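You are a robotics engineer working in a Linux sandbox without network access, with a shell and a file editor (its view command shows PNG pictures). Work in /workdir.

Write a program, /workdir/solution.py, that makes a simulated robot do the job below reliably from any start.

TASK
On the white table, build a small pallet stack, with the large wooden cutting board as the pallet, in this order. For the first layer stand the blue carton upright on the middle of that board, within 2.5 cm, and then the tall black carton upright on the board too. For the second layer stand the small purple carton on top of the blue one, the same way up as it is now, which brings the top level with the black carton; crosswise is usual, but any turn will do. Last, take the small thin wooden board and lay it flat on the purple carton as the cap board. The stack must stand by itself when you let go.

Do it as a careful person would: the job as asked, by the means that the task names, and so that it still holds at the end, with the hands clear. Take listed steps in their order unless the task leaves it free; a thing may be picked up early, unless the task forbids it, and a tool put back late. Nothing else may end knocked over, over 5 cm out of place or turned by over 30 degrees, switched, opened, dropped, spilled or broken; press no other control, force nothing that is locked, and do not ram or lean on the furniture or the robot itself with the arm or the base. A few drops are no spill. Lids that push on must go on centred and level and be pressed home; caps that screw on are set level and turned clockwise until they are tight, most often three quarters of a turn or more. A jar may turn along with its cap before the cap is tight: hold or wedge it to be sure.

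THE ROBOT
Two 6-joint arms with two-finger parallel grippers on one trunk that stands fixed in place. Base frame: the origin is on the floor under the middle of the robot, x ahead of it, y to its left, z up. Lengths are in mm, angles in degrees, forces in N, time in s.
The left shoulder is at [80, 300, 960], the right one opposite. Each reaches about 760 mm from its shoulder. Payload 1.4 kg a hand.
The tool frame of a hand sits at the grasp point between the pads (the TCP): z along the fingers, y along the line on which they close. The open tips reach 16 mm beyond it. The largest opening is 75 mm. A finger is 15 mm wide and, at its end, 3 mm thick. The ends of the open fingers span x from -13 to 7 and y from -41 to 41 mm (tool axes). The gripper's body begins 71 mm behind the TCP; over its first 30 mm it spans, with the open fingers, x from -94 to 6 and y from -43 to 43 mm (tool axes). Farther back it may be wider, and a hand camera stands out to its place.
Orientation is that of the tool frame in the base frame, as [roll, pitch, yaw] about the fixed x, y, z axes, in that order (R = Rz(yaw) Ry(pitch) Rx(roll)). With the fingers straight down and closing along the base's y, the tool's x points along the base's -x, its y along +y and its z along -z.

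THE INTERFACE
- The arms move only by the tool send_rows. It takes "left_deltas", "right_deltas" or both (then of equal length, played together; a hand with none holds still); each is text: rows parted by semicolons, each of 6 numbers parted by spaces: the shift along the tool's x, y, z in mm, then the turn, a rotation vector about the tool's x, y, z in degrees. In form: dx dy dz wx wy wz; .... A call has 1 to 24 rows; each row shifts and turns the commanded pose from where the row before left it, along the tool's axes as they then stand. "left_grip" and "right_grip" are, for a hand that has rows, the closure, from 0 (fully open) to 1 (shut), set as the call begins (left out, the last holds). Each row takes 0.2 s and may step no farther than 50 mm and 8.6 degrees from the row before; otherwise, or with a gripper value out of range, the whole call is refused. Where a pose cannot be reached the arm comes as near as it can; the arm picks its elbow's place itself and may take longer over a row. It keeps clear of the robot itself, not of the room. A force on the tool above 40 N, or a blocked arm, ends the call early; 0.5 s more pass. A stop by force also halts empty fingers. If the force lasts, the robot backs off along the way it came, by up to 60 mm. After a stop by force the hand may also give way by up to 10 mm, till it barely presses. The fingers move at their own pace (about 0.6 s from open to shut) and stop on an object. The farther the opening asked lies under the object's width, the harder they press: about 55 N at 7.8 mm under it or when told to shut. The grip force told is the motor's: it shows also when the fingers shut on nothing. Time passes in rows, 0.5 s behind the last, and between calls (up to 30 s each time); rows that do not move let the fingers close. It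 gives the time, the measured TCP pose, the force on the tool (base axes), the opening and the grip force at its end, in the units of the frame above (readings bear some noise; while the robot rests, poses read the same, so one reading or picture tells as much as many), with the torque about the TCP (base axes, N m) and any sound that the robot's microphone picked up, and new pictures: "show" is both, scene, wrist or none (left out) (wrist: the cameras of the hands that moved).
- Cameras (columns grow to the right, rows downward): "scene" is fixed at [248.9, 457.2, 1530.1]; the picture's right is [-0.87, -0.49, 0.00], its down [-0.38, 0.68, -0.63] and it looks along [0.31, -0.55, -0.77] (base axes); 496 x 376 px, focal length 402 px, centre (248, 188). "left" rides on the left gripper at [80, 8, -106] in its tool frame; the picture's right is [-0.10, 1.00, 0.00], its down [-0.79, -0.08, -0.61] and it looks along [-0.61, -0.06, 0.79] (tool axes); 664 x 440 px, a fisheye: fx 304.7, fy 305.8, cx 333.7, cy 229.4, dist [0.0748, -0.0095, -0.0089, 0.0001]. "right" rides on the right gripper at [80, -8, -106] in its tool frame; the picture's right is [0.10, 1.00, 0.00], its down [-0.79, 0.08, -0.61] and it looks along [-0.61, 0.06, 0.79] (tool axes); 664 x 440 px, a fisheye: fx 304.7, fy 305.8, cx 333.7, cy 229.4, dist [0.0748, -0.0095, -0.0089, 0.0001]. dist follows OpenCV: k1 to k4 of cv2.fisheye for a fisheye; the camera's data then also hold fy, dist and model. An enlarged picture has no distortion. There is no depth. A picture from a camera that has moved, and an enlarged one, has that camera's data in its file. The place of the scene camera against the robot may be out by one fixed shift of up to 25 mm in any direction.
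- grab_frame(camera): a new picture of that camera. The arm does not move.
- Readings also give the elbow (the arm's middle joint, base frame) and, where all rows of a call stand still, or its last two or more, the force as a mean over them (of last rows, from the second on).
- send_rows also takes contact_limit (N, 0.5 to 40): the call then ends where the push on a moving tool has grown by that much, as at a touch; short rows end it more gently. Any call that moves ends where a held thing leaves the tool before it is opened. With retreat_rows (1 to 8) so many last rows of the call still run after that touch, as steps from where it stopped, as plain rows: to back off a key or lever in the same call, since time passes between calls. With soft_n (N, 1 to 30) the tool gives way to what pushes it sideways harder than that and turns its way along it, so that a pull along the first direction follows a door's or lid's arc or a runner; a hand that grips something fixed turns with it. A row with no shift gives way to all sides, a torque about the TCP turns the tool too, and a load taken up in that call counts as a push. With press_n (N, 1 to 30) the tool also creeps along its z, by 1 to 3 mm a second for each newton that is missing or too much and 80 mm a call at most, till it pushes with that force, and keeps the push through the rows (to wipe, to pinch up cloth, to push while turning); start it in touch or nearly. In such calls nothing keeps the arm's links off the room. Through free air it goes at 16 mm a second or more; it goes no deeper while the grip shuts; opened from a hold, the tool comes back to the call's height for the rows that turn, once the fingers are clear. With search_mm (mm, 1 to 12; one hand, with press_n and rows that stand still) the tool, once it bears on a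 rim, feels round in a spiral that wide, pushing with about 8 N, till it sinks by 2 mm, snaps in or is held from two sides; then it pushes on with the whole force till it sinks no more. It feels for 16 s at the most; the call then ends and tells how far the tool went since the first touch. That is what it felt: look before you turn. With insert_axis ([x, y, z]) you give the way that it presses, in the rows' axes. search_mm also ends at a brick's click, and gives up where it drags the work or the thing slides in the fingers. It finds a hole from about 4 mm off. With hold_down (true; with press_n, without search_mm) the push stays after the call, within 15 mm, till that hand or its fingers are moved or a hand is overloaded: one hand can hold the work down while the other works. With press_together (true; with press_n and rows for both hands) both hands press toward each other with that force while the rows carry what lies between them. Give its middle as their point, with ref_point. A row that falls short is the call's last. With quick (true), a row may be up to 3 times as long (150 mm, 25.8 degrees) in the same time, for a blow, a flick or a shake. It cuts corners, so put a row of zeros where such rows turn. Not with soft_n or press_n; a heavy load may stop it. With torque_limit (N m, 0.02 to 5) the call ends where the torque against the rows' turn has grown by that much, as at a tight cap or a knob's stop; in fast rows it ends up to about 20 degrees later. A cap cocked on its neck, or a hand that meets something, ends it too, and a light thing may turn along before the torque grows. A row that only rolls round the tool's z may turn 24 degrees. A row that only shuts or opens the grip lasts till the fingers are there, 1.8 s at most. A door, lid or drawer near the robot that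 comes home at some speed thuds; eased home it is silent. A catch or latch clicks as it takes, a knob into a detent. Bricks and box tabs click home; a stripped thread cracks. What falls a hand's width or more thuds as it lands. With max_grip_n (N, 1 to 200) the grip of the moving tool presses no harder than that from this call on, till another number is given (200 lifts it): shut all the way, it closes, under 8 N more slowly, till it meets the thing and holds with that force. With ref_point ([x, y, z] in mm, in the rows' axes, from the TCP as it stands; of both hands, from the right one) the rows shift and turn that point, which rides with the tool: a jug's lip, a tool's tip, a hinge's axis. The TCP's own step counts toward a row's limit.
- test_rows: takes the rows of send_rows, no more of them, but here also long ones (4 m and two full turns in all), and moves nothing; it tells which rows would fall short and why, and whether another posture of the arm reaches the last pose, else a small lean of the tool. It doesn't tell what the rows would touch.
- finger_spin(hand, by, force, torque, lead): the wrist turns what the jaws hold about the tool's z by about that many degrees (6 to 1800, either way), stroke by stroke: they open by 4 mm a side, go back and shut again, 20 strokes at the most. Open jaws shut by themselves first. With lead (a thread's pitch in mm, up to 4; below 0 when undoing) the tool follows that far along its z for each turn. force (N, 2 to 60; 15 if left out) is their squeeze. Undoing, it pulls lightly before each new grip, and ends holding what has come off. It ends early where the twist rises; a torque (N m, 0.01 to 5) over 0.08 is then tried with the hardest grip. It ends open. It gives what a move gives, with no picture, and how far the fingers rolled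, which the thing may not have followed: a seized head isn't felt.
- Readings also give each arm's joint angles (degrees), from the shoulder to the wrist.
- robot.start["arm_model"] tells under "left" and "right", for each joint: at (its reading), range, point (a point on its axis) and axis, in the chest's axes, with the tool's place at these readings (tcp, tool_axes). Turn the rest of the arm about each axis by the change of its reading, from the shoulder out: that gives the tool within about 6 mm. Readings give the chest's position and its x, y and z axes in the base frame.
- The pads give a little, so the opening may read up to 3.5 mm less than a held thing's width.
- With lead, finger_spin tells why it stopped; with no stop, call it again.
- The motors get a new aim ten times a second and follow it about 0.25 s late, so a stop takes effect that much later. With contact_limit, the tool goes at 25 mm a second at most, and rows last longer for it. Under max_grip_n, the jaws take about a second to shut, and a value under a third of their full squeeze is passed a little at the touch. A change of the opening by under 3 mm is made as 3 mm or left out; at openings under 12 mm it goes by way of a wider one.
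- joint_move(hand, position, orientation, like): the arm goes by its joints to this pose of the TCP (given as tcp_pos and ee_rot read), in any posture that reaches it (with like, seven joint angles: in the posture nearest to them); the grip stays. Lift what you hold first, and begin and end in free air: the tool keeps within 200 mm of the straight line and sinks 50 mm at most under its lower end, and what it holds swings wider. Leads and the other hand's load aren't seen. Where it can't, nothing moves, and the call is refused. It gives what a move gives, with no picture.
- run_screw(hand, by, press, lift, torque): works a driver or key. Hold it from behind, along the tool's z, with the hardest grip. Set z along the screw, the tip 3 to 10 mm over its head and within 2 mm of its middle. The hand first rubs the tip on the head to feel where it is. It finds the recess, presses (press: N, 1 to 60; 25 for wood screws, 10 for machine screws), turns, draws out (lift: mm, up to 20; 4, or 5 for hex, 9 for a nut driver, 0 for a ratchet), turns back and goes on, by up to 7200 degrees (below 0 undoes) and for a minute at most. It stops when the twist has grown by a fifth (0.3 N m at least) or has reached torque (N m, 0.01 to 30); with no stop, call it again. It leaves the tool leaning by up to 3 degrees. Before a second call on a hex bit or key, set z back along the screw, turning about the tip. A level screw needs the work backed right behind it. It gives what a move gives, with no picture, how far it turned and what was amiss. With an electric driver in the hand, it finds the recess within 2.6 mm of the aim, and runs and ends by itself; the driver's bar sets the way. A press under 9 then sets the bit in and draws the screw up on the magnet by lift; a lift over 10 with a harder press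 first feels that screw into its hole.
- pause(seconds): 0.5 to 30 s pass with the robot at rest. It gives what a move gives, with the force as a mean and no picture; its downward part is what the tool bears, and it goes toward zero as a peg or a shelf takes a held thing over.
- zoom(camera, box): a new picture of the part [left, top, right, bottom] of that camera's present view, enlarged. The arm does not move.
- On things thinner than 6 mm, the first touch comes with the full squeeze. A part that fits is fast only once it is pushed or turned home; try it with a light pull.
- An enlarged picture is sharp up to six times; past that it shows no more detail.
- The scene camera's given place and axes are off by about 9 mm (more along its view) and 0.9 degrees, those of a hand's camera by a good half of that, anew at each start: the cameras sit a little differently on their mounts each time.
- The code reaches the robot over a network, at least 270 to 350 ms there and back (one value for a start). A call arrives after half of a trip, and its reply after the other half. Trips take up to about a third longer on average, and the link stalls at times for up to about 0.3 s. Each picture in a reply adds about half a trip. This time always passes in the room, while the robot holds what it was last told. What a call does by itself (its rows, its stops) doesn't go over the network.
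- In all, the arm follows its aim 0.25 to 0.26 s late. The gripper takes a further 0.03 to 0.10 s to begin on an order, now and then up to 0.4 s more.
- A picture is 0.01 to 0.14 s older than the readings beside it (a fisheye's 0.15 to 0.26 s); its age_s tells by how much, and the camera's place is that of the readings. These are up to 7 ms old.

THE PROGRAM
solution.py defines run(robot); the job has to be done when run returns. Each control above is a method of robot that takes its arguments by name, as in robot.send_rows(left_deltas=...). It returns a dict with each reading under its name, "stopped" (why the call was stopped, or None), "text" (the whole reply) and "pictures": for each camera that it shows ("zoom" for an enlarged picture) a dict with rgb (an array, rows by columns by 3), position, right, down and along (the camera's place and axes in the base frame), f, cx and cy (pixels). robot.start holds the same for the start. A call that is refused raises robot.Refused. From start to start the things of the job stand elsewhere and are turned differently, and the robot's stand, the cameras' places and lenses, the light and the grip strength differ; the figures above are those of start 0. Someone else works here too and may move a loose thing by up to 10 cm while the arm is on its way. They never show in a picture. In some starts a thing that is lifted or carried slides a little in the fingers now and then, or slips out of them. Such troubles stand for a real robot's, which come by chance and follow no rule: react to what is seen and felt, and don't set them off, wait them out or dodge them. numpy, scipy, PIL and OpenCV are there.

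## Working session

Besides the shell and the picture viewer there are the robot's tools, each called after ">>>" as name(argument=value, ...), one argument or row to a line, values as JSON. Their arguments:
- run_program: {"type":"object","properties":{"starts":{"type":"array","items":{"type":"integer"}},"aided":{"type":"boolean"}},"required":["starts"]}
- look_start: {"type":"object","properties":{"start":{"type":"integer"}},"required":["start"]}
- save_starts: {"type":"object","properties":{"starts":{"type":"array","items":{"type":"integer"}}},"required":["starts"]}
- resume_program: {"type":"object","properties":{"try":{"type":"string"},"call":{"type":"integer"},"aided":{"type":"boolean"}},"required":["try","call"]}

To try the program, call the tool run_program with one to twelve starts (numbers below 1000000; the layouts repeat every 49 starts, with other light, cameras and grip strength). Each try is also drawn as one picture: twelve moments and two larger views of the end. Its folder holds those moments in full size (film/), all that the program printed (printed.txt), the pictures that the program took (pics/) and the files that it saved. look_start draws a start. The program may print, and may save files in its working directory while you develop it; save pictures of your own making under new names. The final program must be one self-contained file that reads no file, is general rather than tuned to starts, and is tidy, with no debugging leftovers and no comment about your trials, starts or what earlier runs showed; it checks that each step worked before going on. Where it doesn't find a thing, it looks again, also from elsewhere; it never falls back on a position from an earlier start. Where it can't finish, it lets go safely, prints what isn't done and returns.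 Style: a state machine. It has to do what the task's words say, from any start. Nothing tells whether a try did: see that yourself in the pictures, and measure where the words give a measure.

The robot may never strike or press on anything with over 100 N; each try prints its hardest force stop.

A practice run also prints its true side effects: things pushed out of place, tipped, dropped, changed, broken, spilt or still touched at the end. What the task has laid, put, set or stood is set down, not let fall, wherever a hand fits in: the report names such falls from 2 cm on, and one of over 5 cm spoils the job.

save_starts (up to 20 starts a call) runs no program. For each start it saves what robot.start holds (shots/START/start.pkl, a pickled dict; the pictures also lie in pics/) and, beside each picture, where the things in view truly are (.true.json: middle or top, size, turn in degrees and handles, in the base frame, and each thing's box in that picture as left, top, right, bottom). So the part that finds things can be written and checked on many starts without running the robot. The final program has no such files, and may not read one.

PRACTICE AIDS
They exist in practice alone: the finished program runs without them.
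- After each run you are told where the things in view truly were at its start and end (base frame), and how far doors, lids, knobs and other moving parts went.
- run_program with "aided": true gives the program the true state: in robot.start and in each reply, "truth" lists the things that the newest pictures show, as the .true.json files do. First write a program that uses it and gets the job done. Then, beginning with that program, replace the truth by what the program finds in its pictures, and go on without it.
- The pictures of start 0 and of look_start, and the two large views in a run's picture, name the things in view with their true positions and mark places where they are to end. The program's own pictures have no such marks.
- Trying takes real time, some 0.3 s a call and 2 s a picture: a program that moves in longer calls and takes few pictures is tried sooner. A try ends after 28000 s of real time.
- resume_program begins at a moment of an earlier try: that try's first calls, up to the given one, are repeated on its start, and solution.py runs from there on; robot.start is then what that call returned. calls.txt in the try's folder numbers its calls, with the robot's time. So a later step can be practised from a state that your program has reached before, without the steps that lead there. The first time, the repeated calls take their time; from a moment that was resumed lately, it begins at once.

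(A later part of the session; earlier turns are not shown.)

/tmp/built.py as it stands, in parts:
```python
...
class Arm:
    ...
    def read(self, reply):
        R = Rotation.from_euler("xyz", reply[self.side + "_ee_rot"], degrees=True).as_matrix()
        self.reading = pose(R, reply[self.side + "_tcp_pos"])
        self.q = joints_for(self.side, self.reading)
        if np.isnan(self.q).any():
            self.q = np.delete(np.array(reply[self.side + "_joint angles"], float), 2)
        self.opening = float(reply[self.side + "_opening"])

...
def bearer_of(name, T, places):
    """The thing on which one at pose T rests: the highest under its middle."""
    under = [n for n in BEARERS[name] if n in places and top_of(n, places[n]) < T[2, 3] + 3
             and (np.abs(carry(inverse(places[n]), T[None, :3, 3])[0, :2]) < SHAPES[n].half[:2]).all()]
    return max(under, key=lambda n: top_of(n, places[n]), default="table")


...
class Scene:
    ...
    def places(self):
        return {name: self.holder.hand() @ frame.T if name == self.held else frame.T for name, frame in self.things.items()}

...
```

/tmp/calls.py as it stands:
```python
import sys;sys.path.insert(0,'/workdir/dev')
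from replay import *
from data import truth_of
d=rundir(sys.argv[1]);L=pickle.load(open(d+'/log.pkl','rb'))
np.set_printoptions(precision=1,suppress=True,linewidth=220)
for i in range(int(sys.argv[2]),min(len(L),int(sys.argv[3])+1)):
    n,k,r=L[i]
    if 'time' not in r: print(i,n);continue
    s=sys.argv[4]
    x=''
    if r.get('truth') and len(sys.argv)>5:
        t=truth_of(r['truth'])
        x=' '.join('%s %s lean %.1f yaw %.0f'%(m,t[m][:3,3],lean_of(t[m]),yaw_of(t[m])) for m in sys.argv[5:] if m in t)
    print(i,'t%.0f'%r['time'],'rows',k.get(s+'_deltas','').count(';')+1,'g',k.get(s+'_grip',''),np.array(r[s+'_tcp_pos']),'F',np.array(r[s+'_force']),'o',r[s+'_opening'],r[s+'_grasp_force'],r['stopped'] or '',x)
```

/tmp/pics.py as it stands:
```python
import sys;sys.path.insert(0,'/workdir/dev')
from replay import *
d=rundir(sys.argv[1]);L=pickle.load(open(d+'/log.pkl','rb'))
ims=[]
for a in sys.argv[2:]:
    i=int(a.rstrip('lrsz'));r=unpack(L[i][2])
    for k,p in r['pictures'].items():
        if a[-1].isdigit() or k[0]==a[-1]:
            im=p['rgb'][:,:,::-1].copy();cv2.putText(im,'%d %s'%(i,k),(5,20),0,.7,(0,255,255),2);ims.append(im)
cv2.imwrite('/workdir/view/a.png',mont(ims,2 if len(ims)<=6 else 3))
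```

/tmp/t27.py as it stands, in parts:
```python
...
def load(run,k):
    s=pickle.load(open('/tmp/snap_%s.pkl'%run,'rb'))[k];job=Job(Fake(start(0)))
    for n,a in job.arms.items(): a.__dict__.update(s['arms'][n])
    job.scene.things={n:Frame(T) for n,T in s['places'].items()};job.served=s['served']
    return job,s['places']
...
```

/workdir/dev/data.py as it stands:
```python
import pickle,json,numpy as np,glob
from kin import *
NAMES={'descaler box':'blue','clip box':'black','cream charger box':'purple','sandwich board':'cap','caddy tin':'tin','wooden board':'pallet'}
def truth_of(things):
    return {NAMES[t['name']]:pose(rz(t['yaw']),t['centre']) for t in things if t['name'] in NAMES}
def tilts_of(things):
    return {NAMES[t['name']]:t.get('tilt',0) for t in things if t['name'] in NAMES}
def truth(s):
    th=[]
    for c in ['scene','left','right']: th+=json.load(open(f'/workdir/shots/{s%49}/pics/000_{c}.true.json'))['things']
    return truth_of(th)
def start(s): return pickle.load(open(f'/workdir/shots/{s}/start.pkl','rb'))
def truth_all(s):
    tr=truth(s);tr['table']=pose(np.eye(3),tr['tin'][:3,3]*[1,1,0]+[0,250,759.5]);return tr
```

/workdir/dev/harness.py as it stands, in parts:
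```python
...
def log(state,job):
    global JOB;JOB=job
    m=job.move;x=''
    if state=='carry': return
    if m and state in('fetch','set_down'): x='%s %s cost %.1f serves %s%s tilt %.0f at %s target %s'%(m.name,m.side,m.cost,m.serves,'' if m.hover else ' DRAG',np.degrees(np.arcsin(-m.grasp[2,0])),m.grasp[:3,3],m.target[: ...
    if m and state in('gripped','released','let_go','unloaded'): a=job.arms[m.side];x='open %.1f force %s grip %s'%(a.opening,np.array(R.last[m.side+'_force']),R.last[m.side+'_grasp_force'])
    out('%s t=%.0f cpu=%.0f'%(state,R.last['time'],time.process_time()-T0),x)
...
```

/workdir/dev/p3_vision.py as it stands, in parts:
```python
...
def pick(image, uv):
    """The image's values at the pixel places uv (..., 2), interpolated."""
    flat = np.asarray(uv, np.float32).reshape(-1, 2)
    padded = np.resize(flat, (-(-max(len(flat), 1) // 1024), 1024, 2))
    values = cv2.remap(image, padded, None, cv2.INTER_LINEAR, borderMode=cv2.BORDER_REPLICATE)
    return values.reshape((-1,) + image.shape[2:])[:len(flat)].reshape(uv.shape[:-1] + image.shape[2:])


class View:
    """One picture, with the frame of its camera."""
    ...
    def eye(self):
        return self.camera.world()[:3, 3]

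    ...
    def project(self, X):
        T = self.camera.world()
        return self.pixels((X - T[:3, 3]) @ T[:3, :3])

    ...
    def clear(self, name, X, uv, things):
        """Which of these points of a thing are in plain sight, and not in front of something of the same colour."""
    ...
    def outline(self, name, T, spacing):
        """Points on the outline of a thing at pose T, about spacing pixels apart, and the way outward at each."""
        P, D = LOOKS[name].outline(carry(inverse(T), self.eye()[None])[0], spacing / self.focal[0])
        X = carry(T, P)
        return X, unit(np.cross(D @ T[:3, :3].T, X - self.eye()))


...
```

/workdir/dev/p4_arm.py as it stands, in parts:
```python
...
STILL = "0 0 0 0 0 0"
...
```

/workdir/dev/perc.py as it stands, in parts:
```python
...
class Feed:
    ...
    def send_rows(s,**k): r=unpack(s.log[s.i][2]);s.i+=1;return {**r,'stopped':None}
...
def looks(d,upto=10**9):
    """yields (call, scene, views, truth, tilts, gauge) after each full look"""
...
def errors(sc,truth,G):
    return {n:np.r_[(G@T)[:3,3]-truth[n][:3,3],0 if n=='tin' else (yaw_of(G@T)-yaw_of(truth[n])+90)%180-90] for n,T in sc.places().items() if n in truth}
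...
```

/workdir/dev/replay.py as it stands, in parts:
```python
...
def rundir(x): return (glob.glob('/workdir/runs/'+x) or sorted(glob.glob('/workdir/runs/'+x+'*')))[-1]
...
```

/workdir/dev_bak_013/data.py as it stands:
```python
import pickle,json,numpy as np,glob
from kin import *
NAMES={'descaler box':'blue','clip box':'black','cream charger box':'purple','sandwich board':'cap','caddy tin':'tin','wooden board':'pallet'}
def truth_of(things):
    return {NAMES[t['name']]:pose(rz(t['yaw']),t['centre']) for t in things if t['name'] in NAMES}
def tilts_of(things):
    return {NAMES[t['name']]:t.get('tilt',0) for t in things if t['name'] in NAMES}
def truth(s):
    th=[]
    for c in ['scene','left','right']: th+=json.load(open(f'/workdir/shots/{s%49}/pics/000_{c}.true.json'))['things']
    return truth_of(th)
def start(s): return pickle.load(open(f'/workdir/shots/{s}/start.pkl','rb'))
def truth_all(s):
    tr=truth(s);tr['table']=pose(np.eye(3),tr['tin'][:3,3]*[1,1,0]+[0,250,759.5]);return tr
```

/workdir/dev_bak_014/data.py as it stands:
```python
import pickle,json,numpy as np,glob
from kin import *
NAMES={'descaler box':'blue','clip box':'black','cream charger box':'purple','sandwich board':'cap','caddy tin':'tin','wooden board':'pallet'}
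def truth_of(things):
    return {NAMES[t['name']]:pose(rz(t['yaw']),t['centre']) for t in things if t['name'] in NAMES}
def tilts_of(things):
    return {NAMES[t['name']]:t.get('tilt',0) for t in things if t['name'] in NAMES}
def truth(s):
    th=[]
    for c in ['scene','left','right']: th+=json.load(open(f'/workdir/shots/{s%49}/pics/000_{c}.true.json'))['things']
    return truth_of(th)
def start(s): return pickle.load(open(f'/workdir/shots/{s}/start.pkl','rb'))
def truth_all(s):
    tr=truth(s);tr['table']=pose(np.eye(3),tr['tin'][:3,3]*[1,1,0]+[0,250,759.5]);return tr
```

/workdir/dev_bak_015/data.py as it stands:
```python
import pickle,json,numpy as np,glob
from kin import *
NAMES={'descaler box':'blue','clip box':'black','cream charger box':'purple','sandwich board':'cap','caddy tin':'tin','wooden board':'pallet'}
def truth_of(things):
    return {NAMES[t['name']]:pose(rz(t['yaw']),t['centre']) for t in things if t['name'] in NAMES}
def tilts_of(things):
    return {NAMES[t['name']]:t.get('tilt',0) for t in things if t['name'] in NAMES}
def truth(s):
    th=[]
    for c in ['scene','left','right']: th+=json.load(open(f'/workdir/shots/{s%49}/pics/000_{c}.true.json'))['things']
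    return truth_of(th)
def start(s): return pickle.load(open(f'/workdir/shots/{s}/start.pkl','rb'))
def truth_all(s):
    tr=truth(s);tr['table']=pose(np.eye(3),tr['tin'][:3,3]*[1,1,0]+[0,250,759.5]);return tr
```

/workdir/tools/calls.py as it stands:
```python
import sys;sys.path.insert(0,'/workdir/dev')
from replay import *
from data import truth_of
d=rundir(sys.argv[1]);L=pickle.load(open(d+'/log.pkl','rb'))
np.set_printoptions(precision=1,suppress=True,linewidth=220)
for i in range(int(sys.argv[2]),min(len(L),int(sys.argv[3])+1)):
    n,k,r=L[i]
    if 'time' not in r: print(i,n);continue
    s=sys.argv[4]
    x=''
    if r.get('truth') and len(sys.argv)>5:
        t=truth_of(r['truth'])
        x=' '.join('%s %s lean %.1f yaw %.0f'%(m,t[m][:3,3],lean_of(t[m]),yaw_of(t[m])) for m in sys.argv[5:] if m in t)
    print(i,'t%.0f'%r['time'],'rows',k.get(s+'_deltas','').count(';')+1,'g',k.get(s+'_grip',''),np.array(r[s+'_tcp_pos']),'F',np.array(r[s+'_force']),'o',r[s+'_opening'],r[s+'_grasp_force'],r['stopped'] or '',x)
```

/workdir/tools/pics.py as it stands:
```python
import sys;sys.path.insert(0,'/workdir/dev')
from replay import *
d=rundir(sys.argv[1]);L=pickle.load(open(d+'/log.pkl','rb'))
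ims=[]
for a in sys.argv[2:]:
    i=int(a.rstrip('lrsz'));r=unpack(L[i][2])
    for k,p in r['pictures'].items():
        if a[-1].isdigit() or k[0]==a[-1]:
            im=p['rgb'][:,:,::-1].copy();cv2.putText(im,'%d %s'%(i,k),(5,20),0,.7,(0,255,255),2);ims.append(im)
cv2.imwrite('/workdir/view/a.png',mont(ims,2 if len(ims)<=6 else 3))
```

```bash
cd /workdir; python3 tools/calls.py 015_start17 222 262 left black | cut -c1-200; python3 tools/calls.py 015_start26 44 56 left blue | cut -c1-220
```

```text
222 zoom
223 t450 rows 6 g  [375.1  46.4 972.2] F [-2.7  0.6 -1.6] o 59.1 15.1  black [379.  52. 919.] lean 0.0 yaw -92
224 t451 rows 1 g  [375.1  46.4 972.2] F [-2.7  0.7 -1.8] o 59.1 15.4  black [379.  52. 919.] lean 0.0 yaw -92
225 zoom
226 t456 rows 5 g  [377.1  15.7 950.2] F [-4.1  2.2 -3.4] o 59.1 15.1  black [382.  21. 896.] lean 0.0 yaw -97
227 t457 rows 1 g  [377.1  15.7 950.2] F [-4.5  2.3 -2.3] o 59.1 15.5  black [382.  21. 896.] lean 0.0 yaw -97
228 zoom
229 t461 rows 7 g  [377.7  14.9 938.8] F [ 0.4  1.7 -0.2] o 59.1 15.3  black [382.  20. 885.] lean 0.0 yaw -96
230 t462 rows 2 g  [379.1  16.8 935.9] F [ 0.1  0.2 -0.4] o 59.1 15.1  black [382.  21. 882.] lean 0.0 yaw -96
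231 t464 rows 1 g  [379.1  16.8 935.9] F [0.1 0.  0.1] o 59.1 14.9  black [382.  21. 882.] lean 0.0 yaw -96
232 zoom
233 t467 rows 4 g  [380.8  16.8 930.3] F [ 0.4 -1.1  0.5] o 59.1 15.0  black [384.  21. 877.] lean 0.0 yaw -96
234 t468 rows 1 g  [380.8  16.8 930.3] F [-0.3 -0.2  0.4] o 59.1 15.2  black [384.  21. 877.] lean 0.0 yaw -96
235 zoom
236 t475 rows 16 g  [380.6   3.1 926.9] F [-0.8  1.9 11.1] o 59.1 15.6  black [385.  11. 879.] lean 0.0 yaw -96
237 t478 rows 10 g  [382.5  16.3 932. ] F [ 0.1 -0.6 -4.6] o 58.8 13.7  black [386.  27. 880.] lean 0.0 yaw -94
238 t479 rows 1 g  [382.5  16.2 932.1] F [ 0.8 -0.1 -4.7] o 58.8 14.5  black [386.  27. 880.] lean 0.0 yaw -94
239 zoom
240 t488 rows 6 g  [376.1  38.4 944.8] F [-1.8 -0.1 -2.5] o 58.8 14.4  black [379.  48. 893.] lean 0.0 yaw -89
241 t489 rows 1 g  [376.2  38.4 944.8] F [-0.9  0.2 -2.3] o 58.8 14.3  black [379.  48. 893.] lean 0.0 yaw -89
242 zoom
243 t493 rows 5 g  [408.6  55.  960. ] F [-4.3 -0.1 -3.1] o 58.8 14.3  black [410.  62. 908.] lean 0.0 yaw -84
244 t494 rows 1 g  [408.6  55.  960.1] F [-3.8  0.6 -2.8] o 58.8 14.4  black [410.  62. 908.] lean 0.0 yaw -84
245 zoom
246 t501 rows 8 g  [394.8  54.8 945.9] F [-4.5 -0.2 -2.7] o 58.8 14.6  black [398.  60. 894.] lean 0.0 yaw -94
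247 t502 rows 1 g  [394.8  54.8 945.9] F [-3.8  0.1 -3.4] o 58.8 14.6  black [398.  60. 894.] lean 0.0 yaw -94
248 zoom
249 t507 rows 8 g  [376.3  35.2 928.8] F [2.7 1.4 4.6] o 58.8 14.1  black [383.  43. 878.] lean 0.0 yaw -98
250 t508 rows 1 g  [376.2  35.2 928.8] F [2.5 1.6 3.7] o 58.8 13.8  black [383.  43. 878.] lean 0.0 yaw -98
251 zoom
252 t515 rows 5 g  [368.8  32.3 928.9] F [1.1 2.6 5.4] o 58.8 13.9  black [378.  40. 880.] lean 0.0 yaw -99
253 t516 rows 1 g  [368.7  32.2 928.9] F [1.1 1.1 6.8] o 58.8 13.6  black [378.  40. 880.] lean 0.0 yaw -99
254 zoom
255 t523 rows 5 g  [370.5  64.2 928.7] F [ 1.7 -3.   0.4] o 58.8 14.4  black [378.  64. 879.] lean 0.0 yaw -97
256 t524 rows 1 g  [370.5  64.2 928.7] F [ 2.2 -1.5  0. ] o 58.8 14.0  black [378.  64. 879.] lean 0.0 yaw -97
257 zoom
258 t528 rows 6 g  [374.5 105.5 922.9] F [2.3 0.9 3.3] o 58.8 13.7  black [380.  95. 873.] lean 0.0 yaw -93
259 t529 rows 1 g  [374.4 105.5 922.8] F [2.  0.1 3.2] o 58.8 14.5  black [380.  95. 873.] lean 0.0 yaw -93
260 zoom
261 t536 rows 4 g  [370.6  87.5 938.4] F [-2.   0.5 -0.7] o 58.8 13.8  black [375.  81. 887.] lean 0.0 yaw -92
262 t537 rows 1 g  [370.6  87.4 938.4] F [-1.9  0.7 -0.8] o 58.8 14.1  black [375.  81. 887.] lean 0.0 yaw -92
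44 t124 rows 8 g  [702.  101.2 872. ] F [ 1.  -0.3  1.4] o 72.1 0.0  blue [716. 111. 825.] lean 0.0 yaw 0
45 t125 rows 1 g  [702.  101.4 871.7] F [0.1 0.4 2.3] o 72.1 0.1  blue [716. 111. 825.] lean 0.0 yaw 0
46 zoom
47 t128 rows 2 g  [702.9 103.9 872.5] F [ 2.7 -0.7 -3.6] o 72.1 0.1  blue [716. 111. 825.] lean 0.0 yaw 0
48 t131 rows 4 g 1.0 [702.5 105.4 871.7] F [ 0.1 -0.5  0. ] o 49.7 9.3  blue [716. 111. 825.] lean 0.0 yaw 0
49 t132 rows 4 g 1.0 [702.6 105.8 871.7] F [ 1.6 -0.5  0.4] o 49.3 15.5  blue [716. 111. 825.] lean 0.0 yaw 0
50 t135 rows 5 g  [700.  106.8 870.8] F [-1.1  0.3 -0.1] o 49.3 16.4 stopped in row 5 (left hand): the arm was blocked; the commanded pose is now the measured one blue [712. 112. 825.] lean 0.0 yaw -1
51 t136 rows 4 g  [707.7 105.6 882.5] F [ 4.5 -2.  -3.8] o 49.3 15.6  blue [722. 110. 834.] lean 0.0 yaw -1
52 t138 rows 1 g  [707.7 105.6 882.2] F [ 3.4 -1.2 -3.5] o 49.3 15.7  blue [722. 110. 834.] lean 0.0 yaw -1
53 zoom
54 t142 rows 6 g  [717.  100.2 913.5] F [-9.5  3.8 -3.7] o 49.3 15.2  blue [732. 108. 866.] lean 0.0 yaw 3
55 t144 rows 1 g  [717.1 100.1 913.5] F [-7.9  4.2 -3.3] o 49.3 14.9  blue [732. 108. 866.] lean 0.0 yaw 3
56 zoom
```

```bash
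cd /workdir; cat > /tmp/f2.py <<'E'
import sys;sys.path.insert(0,'/workdir/dev')
from replay import *
np.set_printoptions(precision=1,suppress=True,linewidth=220)
L=pickle.load(open(rundir(sys.argv[1])+'/log.pkl','rb'));s=sys.argv[4]
for i in range(int(sys.argv[2]),int(sys.argv[3])+1):
    n,k,r=L[i]
    if n=='send_rows' and s+'_deltas' in k and k[s+'_deltas']!=STILL:
        rows=np.array([x.split() for x in k[s+'_deltas'].split(';')],float)
        print(i,len(rows),'sum',rows.sum(0),'q',np.delete(r[s+'_joint angles'],2),'pos',np.array(r[s+'_tcp_pos']),'elbow',r[s+'_elbow'],[l for l in r['text'].split('\n') if not l.startswith(('time','left_','right_','chest','left joints','right joints','picture'))])
E
python3 /tmp/f2.py 015_start17 220 262 left; sed -n '/^set_down t=457/,/^aim t=494/p' runs/015_start17/trace.txt | cut -c1-200
```

```text
220 6 sum [  3.1 -52.3  -4.    9.   -0.1   3.9] q [ 18.8  11.  109.1  18.9  38.1 -41.8] pos [420.4  58.2 976.3] elbow [127.1, 277.0, 1219.0] []
223 6 sum [  7.1 -44.7  13.8   8.6   0.2   2.6] q [ 21.7   8.2 112.2  25.   34.3 -49.6] pos [375.1  46.4 972.2] elbow [112.9, 278.8, 1221.1] []
226 5 sum [ 1.8  7.7 36.7  3.9 -0.4  3.3] q [ 25.5  14.9 109.2  22.5  33.4 -51.3] pos [377.1  15.7 950.2] elbow [139.1, 262.1, 1214.9] []
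229 7 sum [18.5 -1.4  5.9 -0.9  0.8 -1.6] q [ 25.7  15.7 111.   19.1  34.  -50.4] pos [377.7  14.9 938.8] elbow [142.0, 260.1, 1214.0] []
230 2 sum [ 3.2  1.9 -2.1 -0.5  0.  -0.4] q [ 25.5  15.8 111.5  18.4  34.3 -49.6] pos [379.1  16.8 935.9] elbow [143.0, 259.9, 1214.0] []
233 4 sum [ 6.7  0.7  3.2 -0.2  0.1  0.2] q [ 25.4  16.5 111.9  17.1  34.3 -49.6] pos [380.8  16.8 930.3] elbow [146.3, 259.1, 1213.0] []
236 16 sum [39.3 -1.2 19.9  0.3  0.1  0.8] q [ 25.3  18.4 115.4   5.8  28.2 -47.6] pos [380.6   3.1 926.9] elbow [153.2, 256.0, 1210.0] []
237 10 sum [-53.3   5.9 -24.5  -0.7  -0.5   0.5] q [ 25.2  16.4 112.2  16.   33.9 -49.3] pos [382.5  16.3 932. ] elbow [146.0, 259.9, 1212.9] []
240 6 sum [  0.2  -6.6 -23.2  -4.6  -1.   -2.5] q [ 23.1   9.3 119.   12.   35.8 -44.6] pos [376.1  38.4 944.8] elbow [116.9, 275.9, 1220.8] []
243 5 sum [ -7.4  35.6 -18.1  -4.9  -1.9  -2.1] q [ 18.8  10.2 116.1  10.1  35.  -40.7] pos [408.6  55.  960. ] elbow [123.0, 278.0, 1219.9] []
246 8 sum [ 16.4 -18.5   5.4  10.1  -2.    3.4] q [ 17.8  15.1 112.   21.7  27.2 -55.9] pos [394.8  54.8 945.9] elbow [144.8, 272.9, 1215.1] []
249 8 sum [ 27.7 -26.5  30.8   4.5  -1.6   0.9] q [ 20.1  17.1 116.8  13.2  22.2 -56.6] pos [376.3  35.2 928.8] elbow [152.1, 265.9, 1212.0] []
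252 5 sum [ 5.5 -5.7  4.3  0.3 -2.6  2.4] q [ 20.1  16.5 120.6   6.9  18.9 -56.7] pos [368.8  32.3 928.9] elbow [149.1, 267.1, 1213.1] []
255 5 sum [ -1.7   0.  -39.2  -4.3  -3.4  -0. ] q [ 14.3  14.9 125.1   5.3  14.2 -59.2] pos [370.5  64.2 928.7] elbow [145.0, 278.1, 1214.9] []
258 6 sum [ 26.   -1.1 -36.3  -4.5  -0.4  -4.3] q [  6.8  14.3 128.4   7.4  10.9 -62.3] pos [374.5 105.5 922.9] elbow [144.2, 289.9, 1216.1] []
261 4 sum [-42.4   3.7  17.    3.   -2.4   0.5] q [ 10.4  11.8 126.5   7.5  13.6 -54.7] pos [370.6  87.5 938.4] elbow [133.1, 287.1, 1218.1] []
set_down t=457 cpu=121 black left cost 9.7 serves None tilt 60 at [-1.4 -0.6 48.8] target [383.7  16.1 876.2]
  [232] BLA 62/67+15/33+5/19(-1,-1,1,1) grasp [-2.2  0.3 46.8] lean 0.4/1 z 883 
  [235] *BLA 66/71+10/24+4/16(-1,-2,43,1) grasp [-2.2  0.1  3.9] lean 0.3/1 z 920 
   dev [236] 44 mm 7.4 deg
stopped the left hand is held back t=475 cpu=125 
recover t=475 cpu=125 
  [239] *BLA 62/70+9/23+0/15(-3,-7,41,-0) grasp [-2.1  1.   3.8] lean 8.2/6 z 921 
aim t=479 cpu=126 
  [242] *BLA 67/71+11/22+1/14(-2,-6,42,0) grasp [-1.2  0.8  4.4] lean 5.7/5 z 935 
  [245] *BLA 67/78+5/18+5/13(-1,-5,63,1) grasp [ -1.2   0.7 -16.4] lean 3.4/3 z 971 
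aim t=494 cpu=134 
```

```bash
cd /workdir; python3 tools/pics.py 015_start17 234 235 238 239
```

```text
(no output)
```

View /workdir/view/a.png

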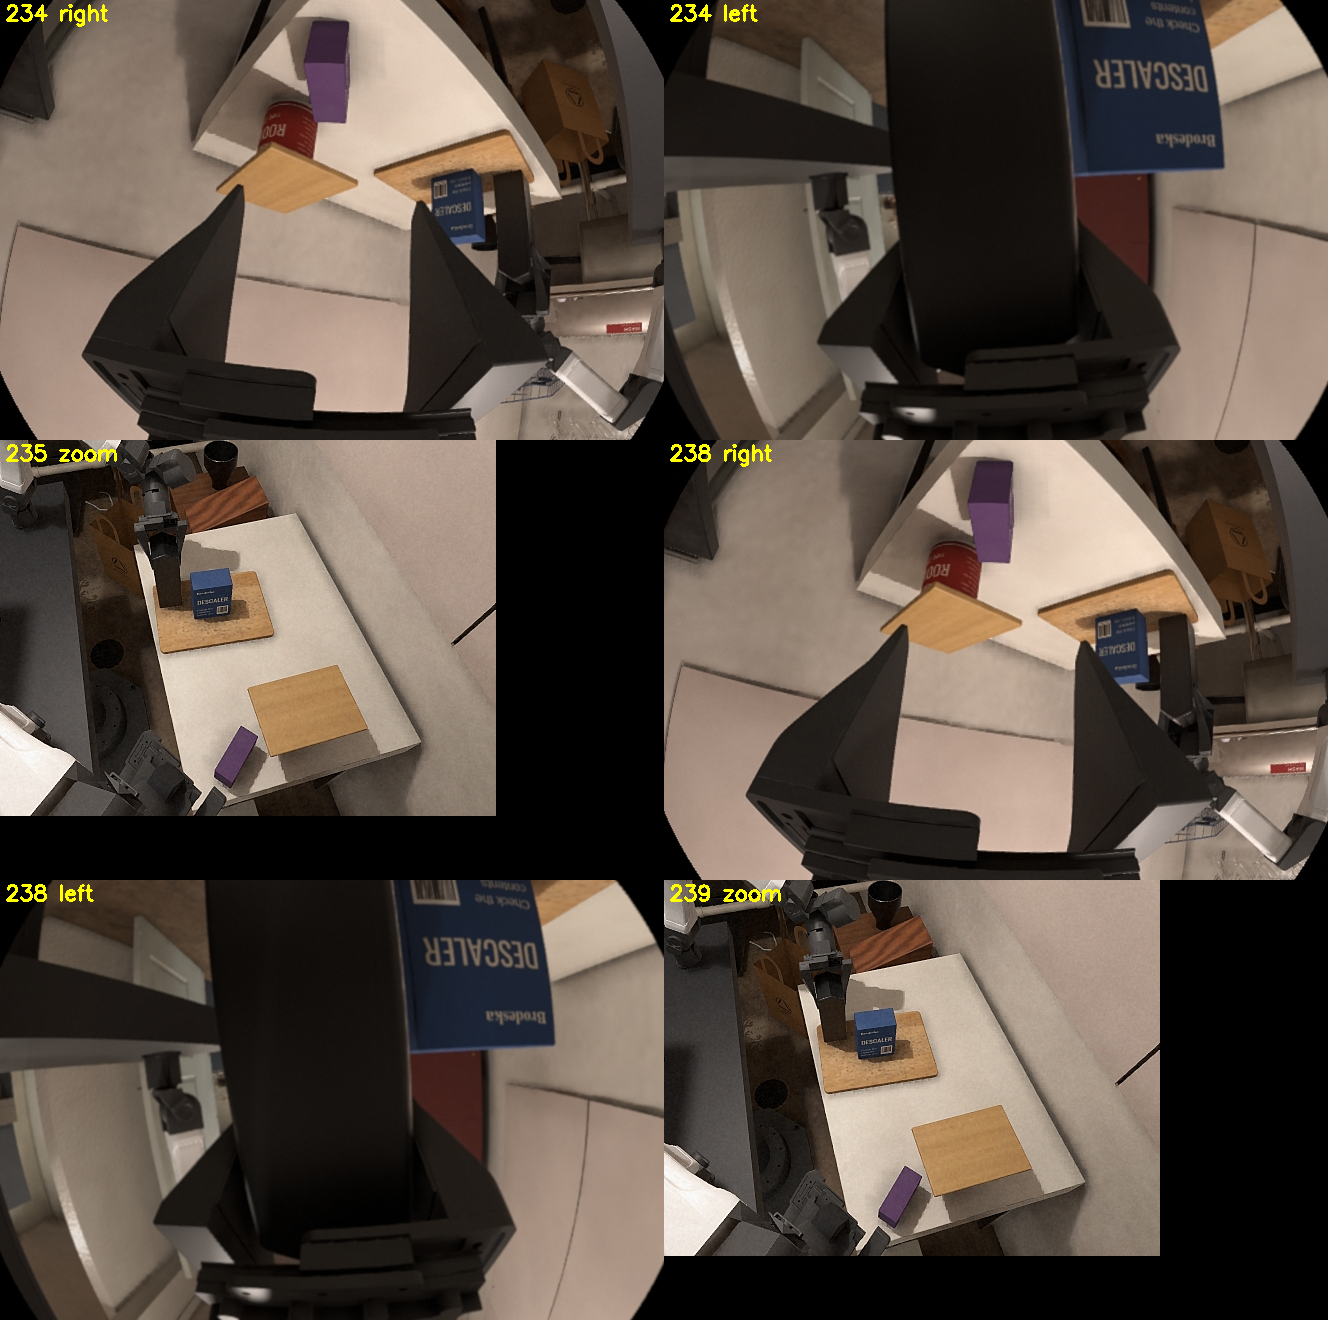

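```bash
cd /workdir; cat tools/ov.py dev/perc.py dev/replay.py; timeout 500 python3 tools/ov.py 015_start17 black 231:012 234:012
```

```text
import sys;sys.path.insert(0,'/workdir/dev')
from perc import *
# usage: run name S call[:viewidx]...
name=sys.argv[2];want=[(int(a.split(':')[0]),[int(c) for c in a.split(':')[1]]) for a in sys.argv[3:]];ims=[]
for i,sc,views,truth,tilts,G in looks(rundir(sys.argv[1]),max(w[0] for w in want)):
    for c,idx in want:
        if c==i:
            for j in idx:
                v=views[j];uv=v.project(carry(sc.places()[name],SHAPES[name].corners));lo,hi=uv.min(0)-25,uv.max(0)+25
                lo=np.maximum(lo,0).astype(int);hi=np.minimum(hi,v.size).astype(int)
                if (hi-lo).min()<10: continue
                S=min(5,380/(hi-lo).max());sl=(slice(int(lo[1]*S),int(hi[1]*S)),slice(int(lo[0]*S),int(hi[0]*S)))
                a=overlay(v,sc.things,S,[name])[sl].copy();b=cv2.resize(classes(v),None,fx=S,fy=S)[sl]
                cv2.putText(a,'%d:%d %s'%(i,j,harness.ratio([v],name,sc.things)),(3,14),0,.5,(0,255,255),1);ims+=[a,b]
cv2.imwrite('/workdir/view/a.png',mont(ims,4))
"""Replay only the perception of a recorded run."""
from replay import *
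from data import truth_of,tilts_of
import time
np.set_printoptions(precision=1,suppress=True,linewidth=200)
class Feed:
    def __init__(s,log): s.log=log;s.i=0;s.start=unpack(log[0][2])
    def send_rows(s,**k): r=unpack(s.log[s.i][2]);s.i+=1;return {**r,'stopped':None}
    def zoom(s,**k):
        assert s.log[s.i][0]=='zoom';r=unpack(s.log[s.i][2]);s.i+=1;return r
def looks(d,upto=10**9):
    """yields (call, scene, views, truth, tilts, gauge) after each full look"""
    got={}
    p6_scene.DEBUG=lambda kind,sc,shots,views: got.update(views=views,shots=shots)
    sc,ov,shots=survey_data(d);log=sc.body.robot.log;ok=sc.survey(ov,shots)
    first=next(i for i,(n,k,r) in enumerate(log) if 'left_grip' in k or 'right_grip' in k)
    truth={};tilts={}
    for n,k,r in log[:first]:
        if r.get('truth'): truth.update(truth_of(r['truth']))
    if not truth:
        from data import truth_all
        truth=truth_all(int(d.split('start')[-1]));truth.pop('table');aided=False
    else: aided=True
    P=sc.places();G=harness.gauge(P,truth,[n for n in truth if n in P])
    yield 0,sc,got['views'],dict(truth),tilts,G
    feed=sc.body.robot=Feed(log);i=first
    while i<min(len(log),upto+1):
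        n,k,r=log[i]
        if r.get('truth'): truth.update(truth_of(r['truth']));tilts.update(tilts_of(r['truth']))
        if n=='send_rows':
            for a in sc.arms.values(): a.read(r)
            for s,a in sc.arms.items():
                g=k.get(s+'_grip')
                if g==1 and a.opening>4 and not sc.held:
                    P=sc.places();name=min(STEPS,key=lambda m:gap([(SHAPES[m],P[m])],a.hand()[None,None,:3,3])[0])
                    gr=inverse(P[name])@a.hand()
                    if name=='cap':
                        y=UP*np.sign(gr[2,1]);z=unit(gr[:3,2]*[1,1,0]);gr=pose(np.c_[np.cross(y,z),y,z],gr[:3,3]*[1,1,0])
                    sc.take(name,a,gr)
                elif g is not None and g<1 and sc.holder is a: sc.release()
            if k.get('show')=='wrist' and i+1<len(log) and log[i+1][0]=='zoom':
                feed.i=i;sc.look();yield i,sc,got['views'],dict(truth) if aided else {},tilts,G
        i+=1
def errors(sc,truth,G):
    return {n:np.r_[(G@T)[:3,3]-truth[n][:3,3],0 if n=='tin' else (yaw_of(G@T)-yaw_of(truth[n])+90)%180-90] for n,T in sc.places().items() if n in truth}
if __name__=='__main__':
    v='-v' in sys.argv
    for a in [a for a in sys.argv[1:] if a!='-v']:
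        d=rundir(a);E={};t0=time.process_time();k=0
        for i,sc,views,truth,tilts,G in looks(d):
            line=[];k+=1
            for n,e in errors(sc,truth,G).items():
                ex,f=agreement(views,n,sc.things)
                E.setdefault(n,[]).append((np.linalg.norm(e[:3]),abs(e[3]),f/ex if ex>15 else np.nan,i))
                if np.linalg.norm(e[:3])>6 or abs(e[3])>3.5 or (ex>15 and f<.45*ex): line.append('%s %s(%.0f,%.0f,%.0f,%.0f)'%(n.upper() if n==sc.held else n,'+'.join(harness.ratio([w],n,sc.things) for w in views),*e))
            if v and (line or sc.lost): print('  [%d]'%i,*line,sc.lost or '')
        print(d.split('/')[-1],'%d looks %.0fs'%(k,time.process_time()-t0),' '.join('%s %.0f@%d/%.0fd/%.2f'%(n[:3],np.max(np.array(e)[:,0]),e[np.argmax(np.array(e)[:,0])][3],np.max(np.array(e)[:,1]),np.nanmin(np.array(e)[:,2])) for n,e in E.items()),flush=True)
"""Replay a recorded run offline."""
import pickle,glob,sys
import harness,p6_scene,p7_job
from p7_job import *
from viz import overlay,classes
from mont import mont
def unpack(r):
    r=dict(r);r['pictures']={k:{**p,'rgb':cv2.imdecode(p['rgb'],1)} for k,p in r.get('pictures',{}).items()};return r
class End(Exception): pass
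class Replay:
    class Refused(Exception): pass
    def __init__(s,d):
        s.log=pickle.load(open(d+'/log.pkl','rb'));s.start=unpack(s.log[0][2]);s.i=0
    def __getattr__(s,n):
        def g(**k):
            s.i+=1
            if s.i>=len(s.log) or s.log[s.i][0]!=n or s.log[s.i][1].get('show')!=k.get('show'): raise End(s.i)
            return unpack(s.log[s.i][2])
        return g
def rundir(x): return (glob.glob('/workdir/runs/'+x) or sorted(glob.glob('/workdir/runs/'+x+'*')))[-1]
def survey_data(d):
    """Scene with the survey's inputs, without planning."""
    R=Replay(d);body=Body(R);sc=Scene(body);shots=[];ov=None
    for i,(n,k,r) in enumerate(R.log[1:],1):
        if n=='zoom':
            if ov is not None: break
            R.i=i-1;ov=sc.overview();continue
        if 'left_grip' in k or 'right_grip' in k: break
        if 'left_tcp_pos' not in r: continue
        for a in body.arms.values(): a.read(r)
        if k.get('show'):
            r=unpack(r);shots+=[Shot(body.arms[s],r['pictures'][s],body.arms) for s in SIDES if s in r['pictures']]
    return sc,ov,shots
```

View /workdir/view/a.png

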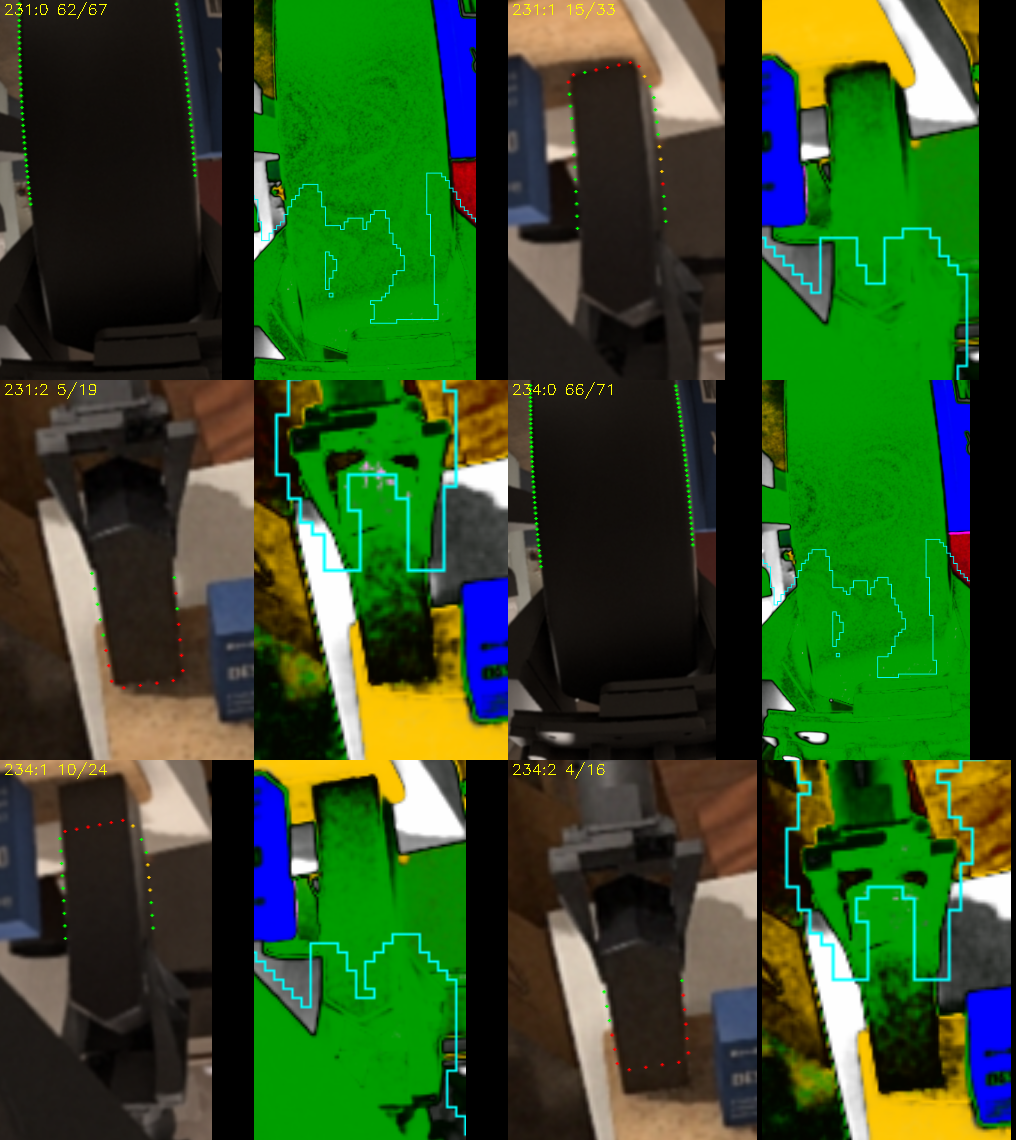

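```bash
cd /workdir; cat > /tmp/c1.py <<'E'
import sys;sys.path.insert(0,'/workdir/dev')
from perc import *
import p3_vision
ob=View.balance
def bal(s,tint):
    white = tint * max(np.percentile((s.rgb / tint).min(2), 92), 110);s.L=np.log((s.rgb / white.astype(np.float32)) + 0.03);return ob(s,tint)
View.balance=bal
out=[];S=[]
for a in sys.argv[2:]:
    last=None
    for i,sc,views,truth,tilts,G in looks(rundir(a)):
        if i==0: continue
        P=sc.places();e=errors(sc,truth,G).get('black')
        if e is None or np.linalg.norm(e[:3])>5: continue
        T=P['black'];low=T[2,3]<900 and bearer_of('black',T,P)=='pallet'
        if low and sc.held=='black':
            for j,v in enumerate(views):
                X,o=v.outline('black',T,3);d=np.linalg.norm(X-v.eye(),axis=1,keepdims=True)/v.focal[0]
                ok=v.clear('black',X,v.project(X),sc.things)&(X[:,2]<T[2,3]-60)
                if ok.sum()>4:
                    A,B=pick(v.L,v.project(X-3*d*o)[ok]),pick(v.L,v.project(X+3*d*o)[ok])
                    f=lambda L:np.c_[L[:,0]-L[:,1],L[:,2]-L[:,1],L[:,1]]
                    out.append((a,i,j,f(A),f(B)))
        if sc.held=='purple': break
pickle.dump(out,open(sys.argv[1],'wb'))
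E
(OMP_NUM_THREADS=1 timeout 560 python3 /tmp/c1.py /tmp/ca.pkl 015_start4 015_start24 015_start8 015_start28 015_start15 015_start23 & OMP_NUM_THREADS=1 timeout 560 python3 /tmp/c1.py /tmp/cb.pkl 015_start25 015_start26 015_start27 015_start31 015_start17; wait); ls -la /tmp/c[ab].pkl
```

```text
Traceback (most recent call last):
  File "/tmp/c1.py", line 11, in <module>
    for i,sc,views,truth,tilts,G in looks(rundir(a)):
                                    ~~~~~^^^^^^^^^^^
  File "/workdir/dev/perc.py", line 15, in looks
    sc,ov,shots=survey_data(d);log=sc.body.robot.log;ok=sc.survey(ov,shots)
                                                        ~~~~~~~~~^^^^^^^^^^
  File "/workdir/dev/p6_scene.py", line 157, in survey
    arm.tint = np.median([shot.view.tint() for shot in own], 0)
                          ~~~~~~~~~~~~~~^^
  File "/workdir/dev/p3_vision.py", line 110, in tint
    c = c[c[:, 2] > 0.7 * np.percentile(c[:, 2], 80)] + 1
                          ~~~~~~~~~~~~~^^^^^^^^^^^^^
IndexError: index -1 is out of bounds for axis 0 with size 0
Traceback (most recent call last):
  File "/tmp/c1.py", line 11, in <module>
    for i,sc,views,truth,tilts,G in looks(rundir(a)):
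                                    ~~~~~^^^^^^^^^^^
  File "/workdir/dev/perc.py", line 15, in looks
    sc,ov,shots=survey_data(d);log=sc.body.robot.log;ok=sc.survey(ov,shots)
                                                        ~~~~~~~~~^^^^^^^^^^
  File "/workdir/dev/p6_scene.py", line 157, in survey
    arm.tint = np.median([shot.view.tint() for shot in own], 0)
                          ~~~~~~~~~~~~~~^^
  File "/workdir/dev/p3_vision.py", line 110, in tint
    c = c[c[:, 2] > 0.7 * np.percentile(c[:, 2], 80)] + 1
                          ~~~~~~~~~~~~~^^^^^^^^^^^^^
IndexError: index -1 is out of bounds for axis 0 with size 0
ls: cannot access '/tmp/c[ab].pkl': No such file or directory
```

```bash
cd /workdir; python3 - <<'E'
p='/workdir/dev/replay.py';s=open(p).read()
s=s.replace("        if k.get('show'):\n","        if k.get('show'):\n            if ov is not None and R.log[i+1][0]=='zoom': break\n")
open(p,'w').write(s)
E
(OMP_NUM_THREADS=1 timeout 560 python3 /tmp/c1.py /tmp/ca.pkl 015_start4 015_start24 015_start8 015_start28 015_start15 015_start23 & OMP_NUM_THREADS=1 timeout 560 python3 /tmp/c1.py /tmp/cb.pkl 015_start25 015_start26 015_start27 015_start31 015_start17; wait) 2>&1 | tail -5; ls -la /tmp/c[ab].pkl
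```

```text
ls: cannot access '/tmp/c[ab].pkl': No such file or directory
```

```bash
cd /workdir; sed -i "s#^pickle.dump(out,open(sys.argv\[1\],'wb'))#    pickle.dump(out,open(sys.argv[1],'wb'));print(a,len(out),flush=True)#" /tmp/c1.py; tail -3 /tmp/c1.py
(OMP_NUM_THREADS=1 python3 /tmp/c1.py /tmp/ca.pkl 015_start28 015_start15 015_start23 015_start26 > /tmp/ca.log 2>&1 &) ; (OMP_NUM_THREADS=1 python3 /tmp/c1.py /tmp/cb.pkl 015_start25 015_start27 015_start31 015_start17 > /tmp/cb.log 2>&1 &); sleep 420; cat /tmp/ca.log /tmp/cb.log; uptime
```

```text
                    out.append((a,i,j,f(A),f(B)))
        if sc.held=='purple': break
    pickle.dump(out,open(sys.argv[1],'wb'));print(a,len(out),flush=True)
015_start28 6
015_start15 12
015_start23 16
015_start26 18
015_start25 3
015_start27 9
015_start31 13
 07:17:14 up  6:40,  0 users,  load average: 1.34, 1.74, 1.51
```

```bash
cd /workdir; sleep 100; cat /tmp/cb.log; cat > /tmp/c2.py <<'E'
import pickle,numpy as np
np.set_printoptions(precision=2,suppress=True,linewidth=200)
D=pickle.load(open('/tmp/ca.pkl','rb'))+pickle.load(open('/tmp/cb.pkl','rb'))
seen={}
for a,i,j,A,B in D: seen[(a,j)]=(i,A,B)
for (a,j),(i,A,B) in sorted(seen.items()):
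    print(a,j,i,len(A),'in',np.percentile(A,[10,50,90],axis=0).T.ravel(),'out',np.percentile(B,[10,50,90],axis=0).T.ravel())
E
python3 /tmp/c2.py
```

```text
015_start25 3
015_start27 9
015_start31 13
015_start17 28
015_start15 0 254 26 in [ 0.07  0.08  0.12 -0.06 -0.04 -0.02 -1.54 -1.4  -1.35] out [ 0.17  0.23  0.24 -0.3  -0.27 -0.23 -0.98 -0.49 -0.15]
015_start15 2 254 24 in [ 0.07  0.12  0.21 -0.2  -0.11 -0.06 -1.3  -1.2  -1.07] out [ 0.18  0.22  0.31 -0.38 -0.28 -0.19 -1.63 -0.91 -0.52]
015_start17 1 532 7 in [ 0.09  0.14  0.25 -0.33 -0.12 -0.08 -2.13 -1.74 -1.56] out [ 0.05  0.2   0.22 -0.26 -0.22 -0.05 -1.36 -1.13 -0.38]
015_start17 2 532 13 in [ 0.07  0.1   0.24 -0.43 -0.11 -0.05 -2.02 -1.52 -1.43] out [ 0.06  0.19  0.23 -0.34 -0.25 -0.08 -1.56 -1.4  -0.8 ]
015_start23 1 136 25 in [ 0.06  0.16  0.2  -0.26 -0.14 -0.07 -1.72 -1.63 -1.16] out [ 0.01  0.2   0.24 -0.31 -0.26 -0.01 -1.17 -0.5   0.03]
015_start23 2 136 24 in [ 0.14  0.24  0.29 -0.37 -0.3  -0.13 -1.83 -1.78 -1.26] out [ 0.04  0.21  0.24 -0.32 -0.27 -0.05 -1.51 -0.65 -0.16]
015_start25 1 260 7 in [ 0.    0.1   0.19 -0.26 -0.11  0.07 -1.64 -1.56 -1.44] out [ 0.04  0.06  0.23 -0.29 -0.05 -0.05 -0.54 -0.32 -0.2 ]
015_start25 2 253 6 in [-0.2   0.04  0.06 -0.06 -0.05  0.34 -1.28 -1.27 -0.92] out [ 0.05  0.06  0.07 -0.07 -0.06 -0.04 -0.57 -0.56 -0.52]
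015_start26 1 172 27 in [ 0.04  0.11  0.33 -0.24 -0.14 -0.02 -2.3  -1.6  -1.37] out [ 0.05  0.21  0.23 -0.3  -0.25 -0.04 -1.07 -0.54 -0.18]
015_start27 1 225 15 in [ 0.    0.1   0.15 -0.13 -0.04 -0.01 -2.12 -1.77 -0.76] out [-0.01  0.19  0.23 -0.28 -0.2  -0.   -1.21 -1.    0.28]
015_start27 2 225 25 in [ 0.03  0.05  0.06 -0.05 -0.03 -0.02 -1.4  -1.33 -1.25] out [ 0.22  0.24  0.28 -0.36 -0.3  -0.27 -1.82 -1.31 -1.1 ]
015_start28 1 166 25 in [ 0.05  0.2   0.22 -0.24 -0.15 -0.02 -1.82 -1.56 -0.99] out [ 0.02  0.18  0.22 -0.3  -0.24 -0.02 -1.02 -0.35  0.04]
015_start28 2 166 35 in [ 0.06  0.09  0.12 -0.12 -0.09 -0.05 -1.65 -1.13 -0.65] out [ 0.17  0.21  0.25 -0.33 -0.28 -0.25 -1.26 -0.56 -0.29]
015_start31 1 274 8 in [ 0.05  0.08  0.1  -0.12 -0.06 -0.01 -1.57 -1.52 -1.44] out [ 0.05  0.08  0.24 -0.25 -0.06 -0.04 -0.89 -0.37 -0.24]
015_start31 2 274 23 in [ 0.07  0.09  0.11 -0.08 -0.06 -0.04 -1.61 -1.44 -0.9 ] out [ 0.21  0.27  0.3  -0.4  -0.31 -0.27 -1.55 -1.05 -0.62]
```

```bash
cd /workdir; python3 /tmp/f2.py 015_start26 44 56 left | cut -c1-260; sed -n 28,34p runs/015_start37/calls.txt | cut -c1-160; sed -n 48,53p runs/015_start26/calls.txt | cut -c1-160
cat > solution.py <<'E'
import sys;sys.path.insert(0,'/workdir/dev')
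from p4_arm import *
np.set_printoptions(precision=1,suppress=True,linewidth=200)
def run(robot):
    def show(t,r): print(t,r['time'],r['left_tcp_pos'],r['left_ee_rot'],r['left_joint angles'],r['left_force'],r['left_opening'],r['left_grasp_force'],r['stopped'])
    r=robot.start;show('start',r)
    r=robot.send_rows(left_deltas=STILL);show('still',r)
    r0=r
    r=robot.joint_move(hand='left',position=r['left_tcp_pos'],orientation=r['left_ee_rot'],like=r['left_joint angles']);show('jm',r);print(r['text'])
    R=Rotation.from_euler('xyz',r0['left_ee_rot'],degrees=True).as_matrix()
    def row(d): return ' '.join('%.3f'%v for v in np.r_[R.T@d,0,0,0])
    for d in (15,15,-15,-15) if r['left_opening']<60 else (15,15,-15,-15,-15,-15,15,15):
        r=robot.send_rows(left_deltas=';'.join([row(np.array([0,0,d/3]))]*3));show('z%+d'%d,r)
E
```

```text
44 8 sum [34.9  1.8 19.4  0.  -0.1  0.4] q [ 20.9  57.2  67.6  -9.4 107.4   9.3] pos [702.  101.2 872. ] elbow [286.0, 213.8, 1103.1] []
47 2 sum [-18.3   3.8  -5.    0.4  -1.5  -0.5] q [ 20.5  57.   68.4 -10.4 106.7   8.7] pos [702.9 103.9 872.5] elbow [285.9, 215.0, 1103.9] []
48 4 sum [0. 0. 0. 0. 0. 0.] q [ 20.4  57.   68.5 -10.4 106.8   8.8] pos [702.5 105.4 871.7] elbow [285.8, 216.0, 1104.0] []
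49 4 sum [0. 0. 0. 0. 0. 0.] q [ 20.3  57.   68.5 -10.4 106.7   8.7] pos [702.6 105.8 871.7] elbow [285.8, 216.0, 1104.0] []
50 5 sum [-53.2  -3.   -7.    0.6  -5.9  -1.9] q [ 20.3  56.8  67.5  -7.4 106.5   8.8] pos [700.  106.8 870.8] elbow [286.1, 215.9, 1105.1] ['stops so far: 1', 'stopped in row 5 (left hand): the arm was blocked; the commanded pose is now the measured one']
51 4 sum [-41.3  -3.6  -2.9   0.3  -7.6  -2.3] q [ 20.3  56.7  67.8 -11.2 107.    8.7] pos [707.7 105.6 882.5] elbow [285.9, 216.9, 1105.1] ['stops so far: 1']
54 6 sum [-22.1  -9.6   1.4  -2.5   2.1  -2.6] q [ 20.9  57.8  57.8  -1.2 109.7  11.8] pos [717.  100.2 913.5] elbow [286.9, 212.8, 1101.0] ['stops so far: 1']
28 94.3 s send_rows
29 97.6 s send_rows
30 99.1 s send_rows
31 101.3 s send_rows
32 102.3 s send_rows
33 103.2 s zoom
34 111.7 s send_rows
48 130.7 s send_rows
49 132.4 s send_rows
50 134.8 s send_rows
51 136.4 s send_rows
52 137.5 s send_rows
53 138.3 s zoom
```

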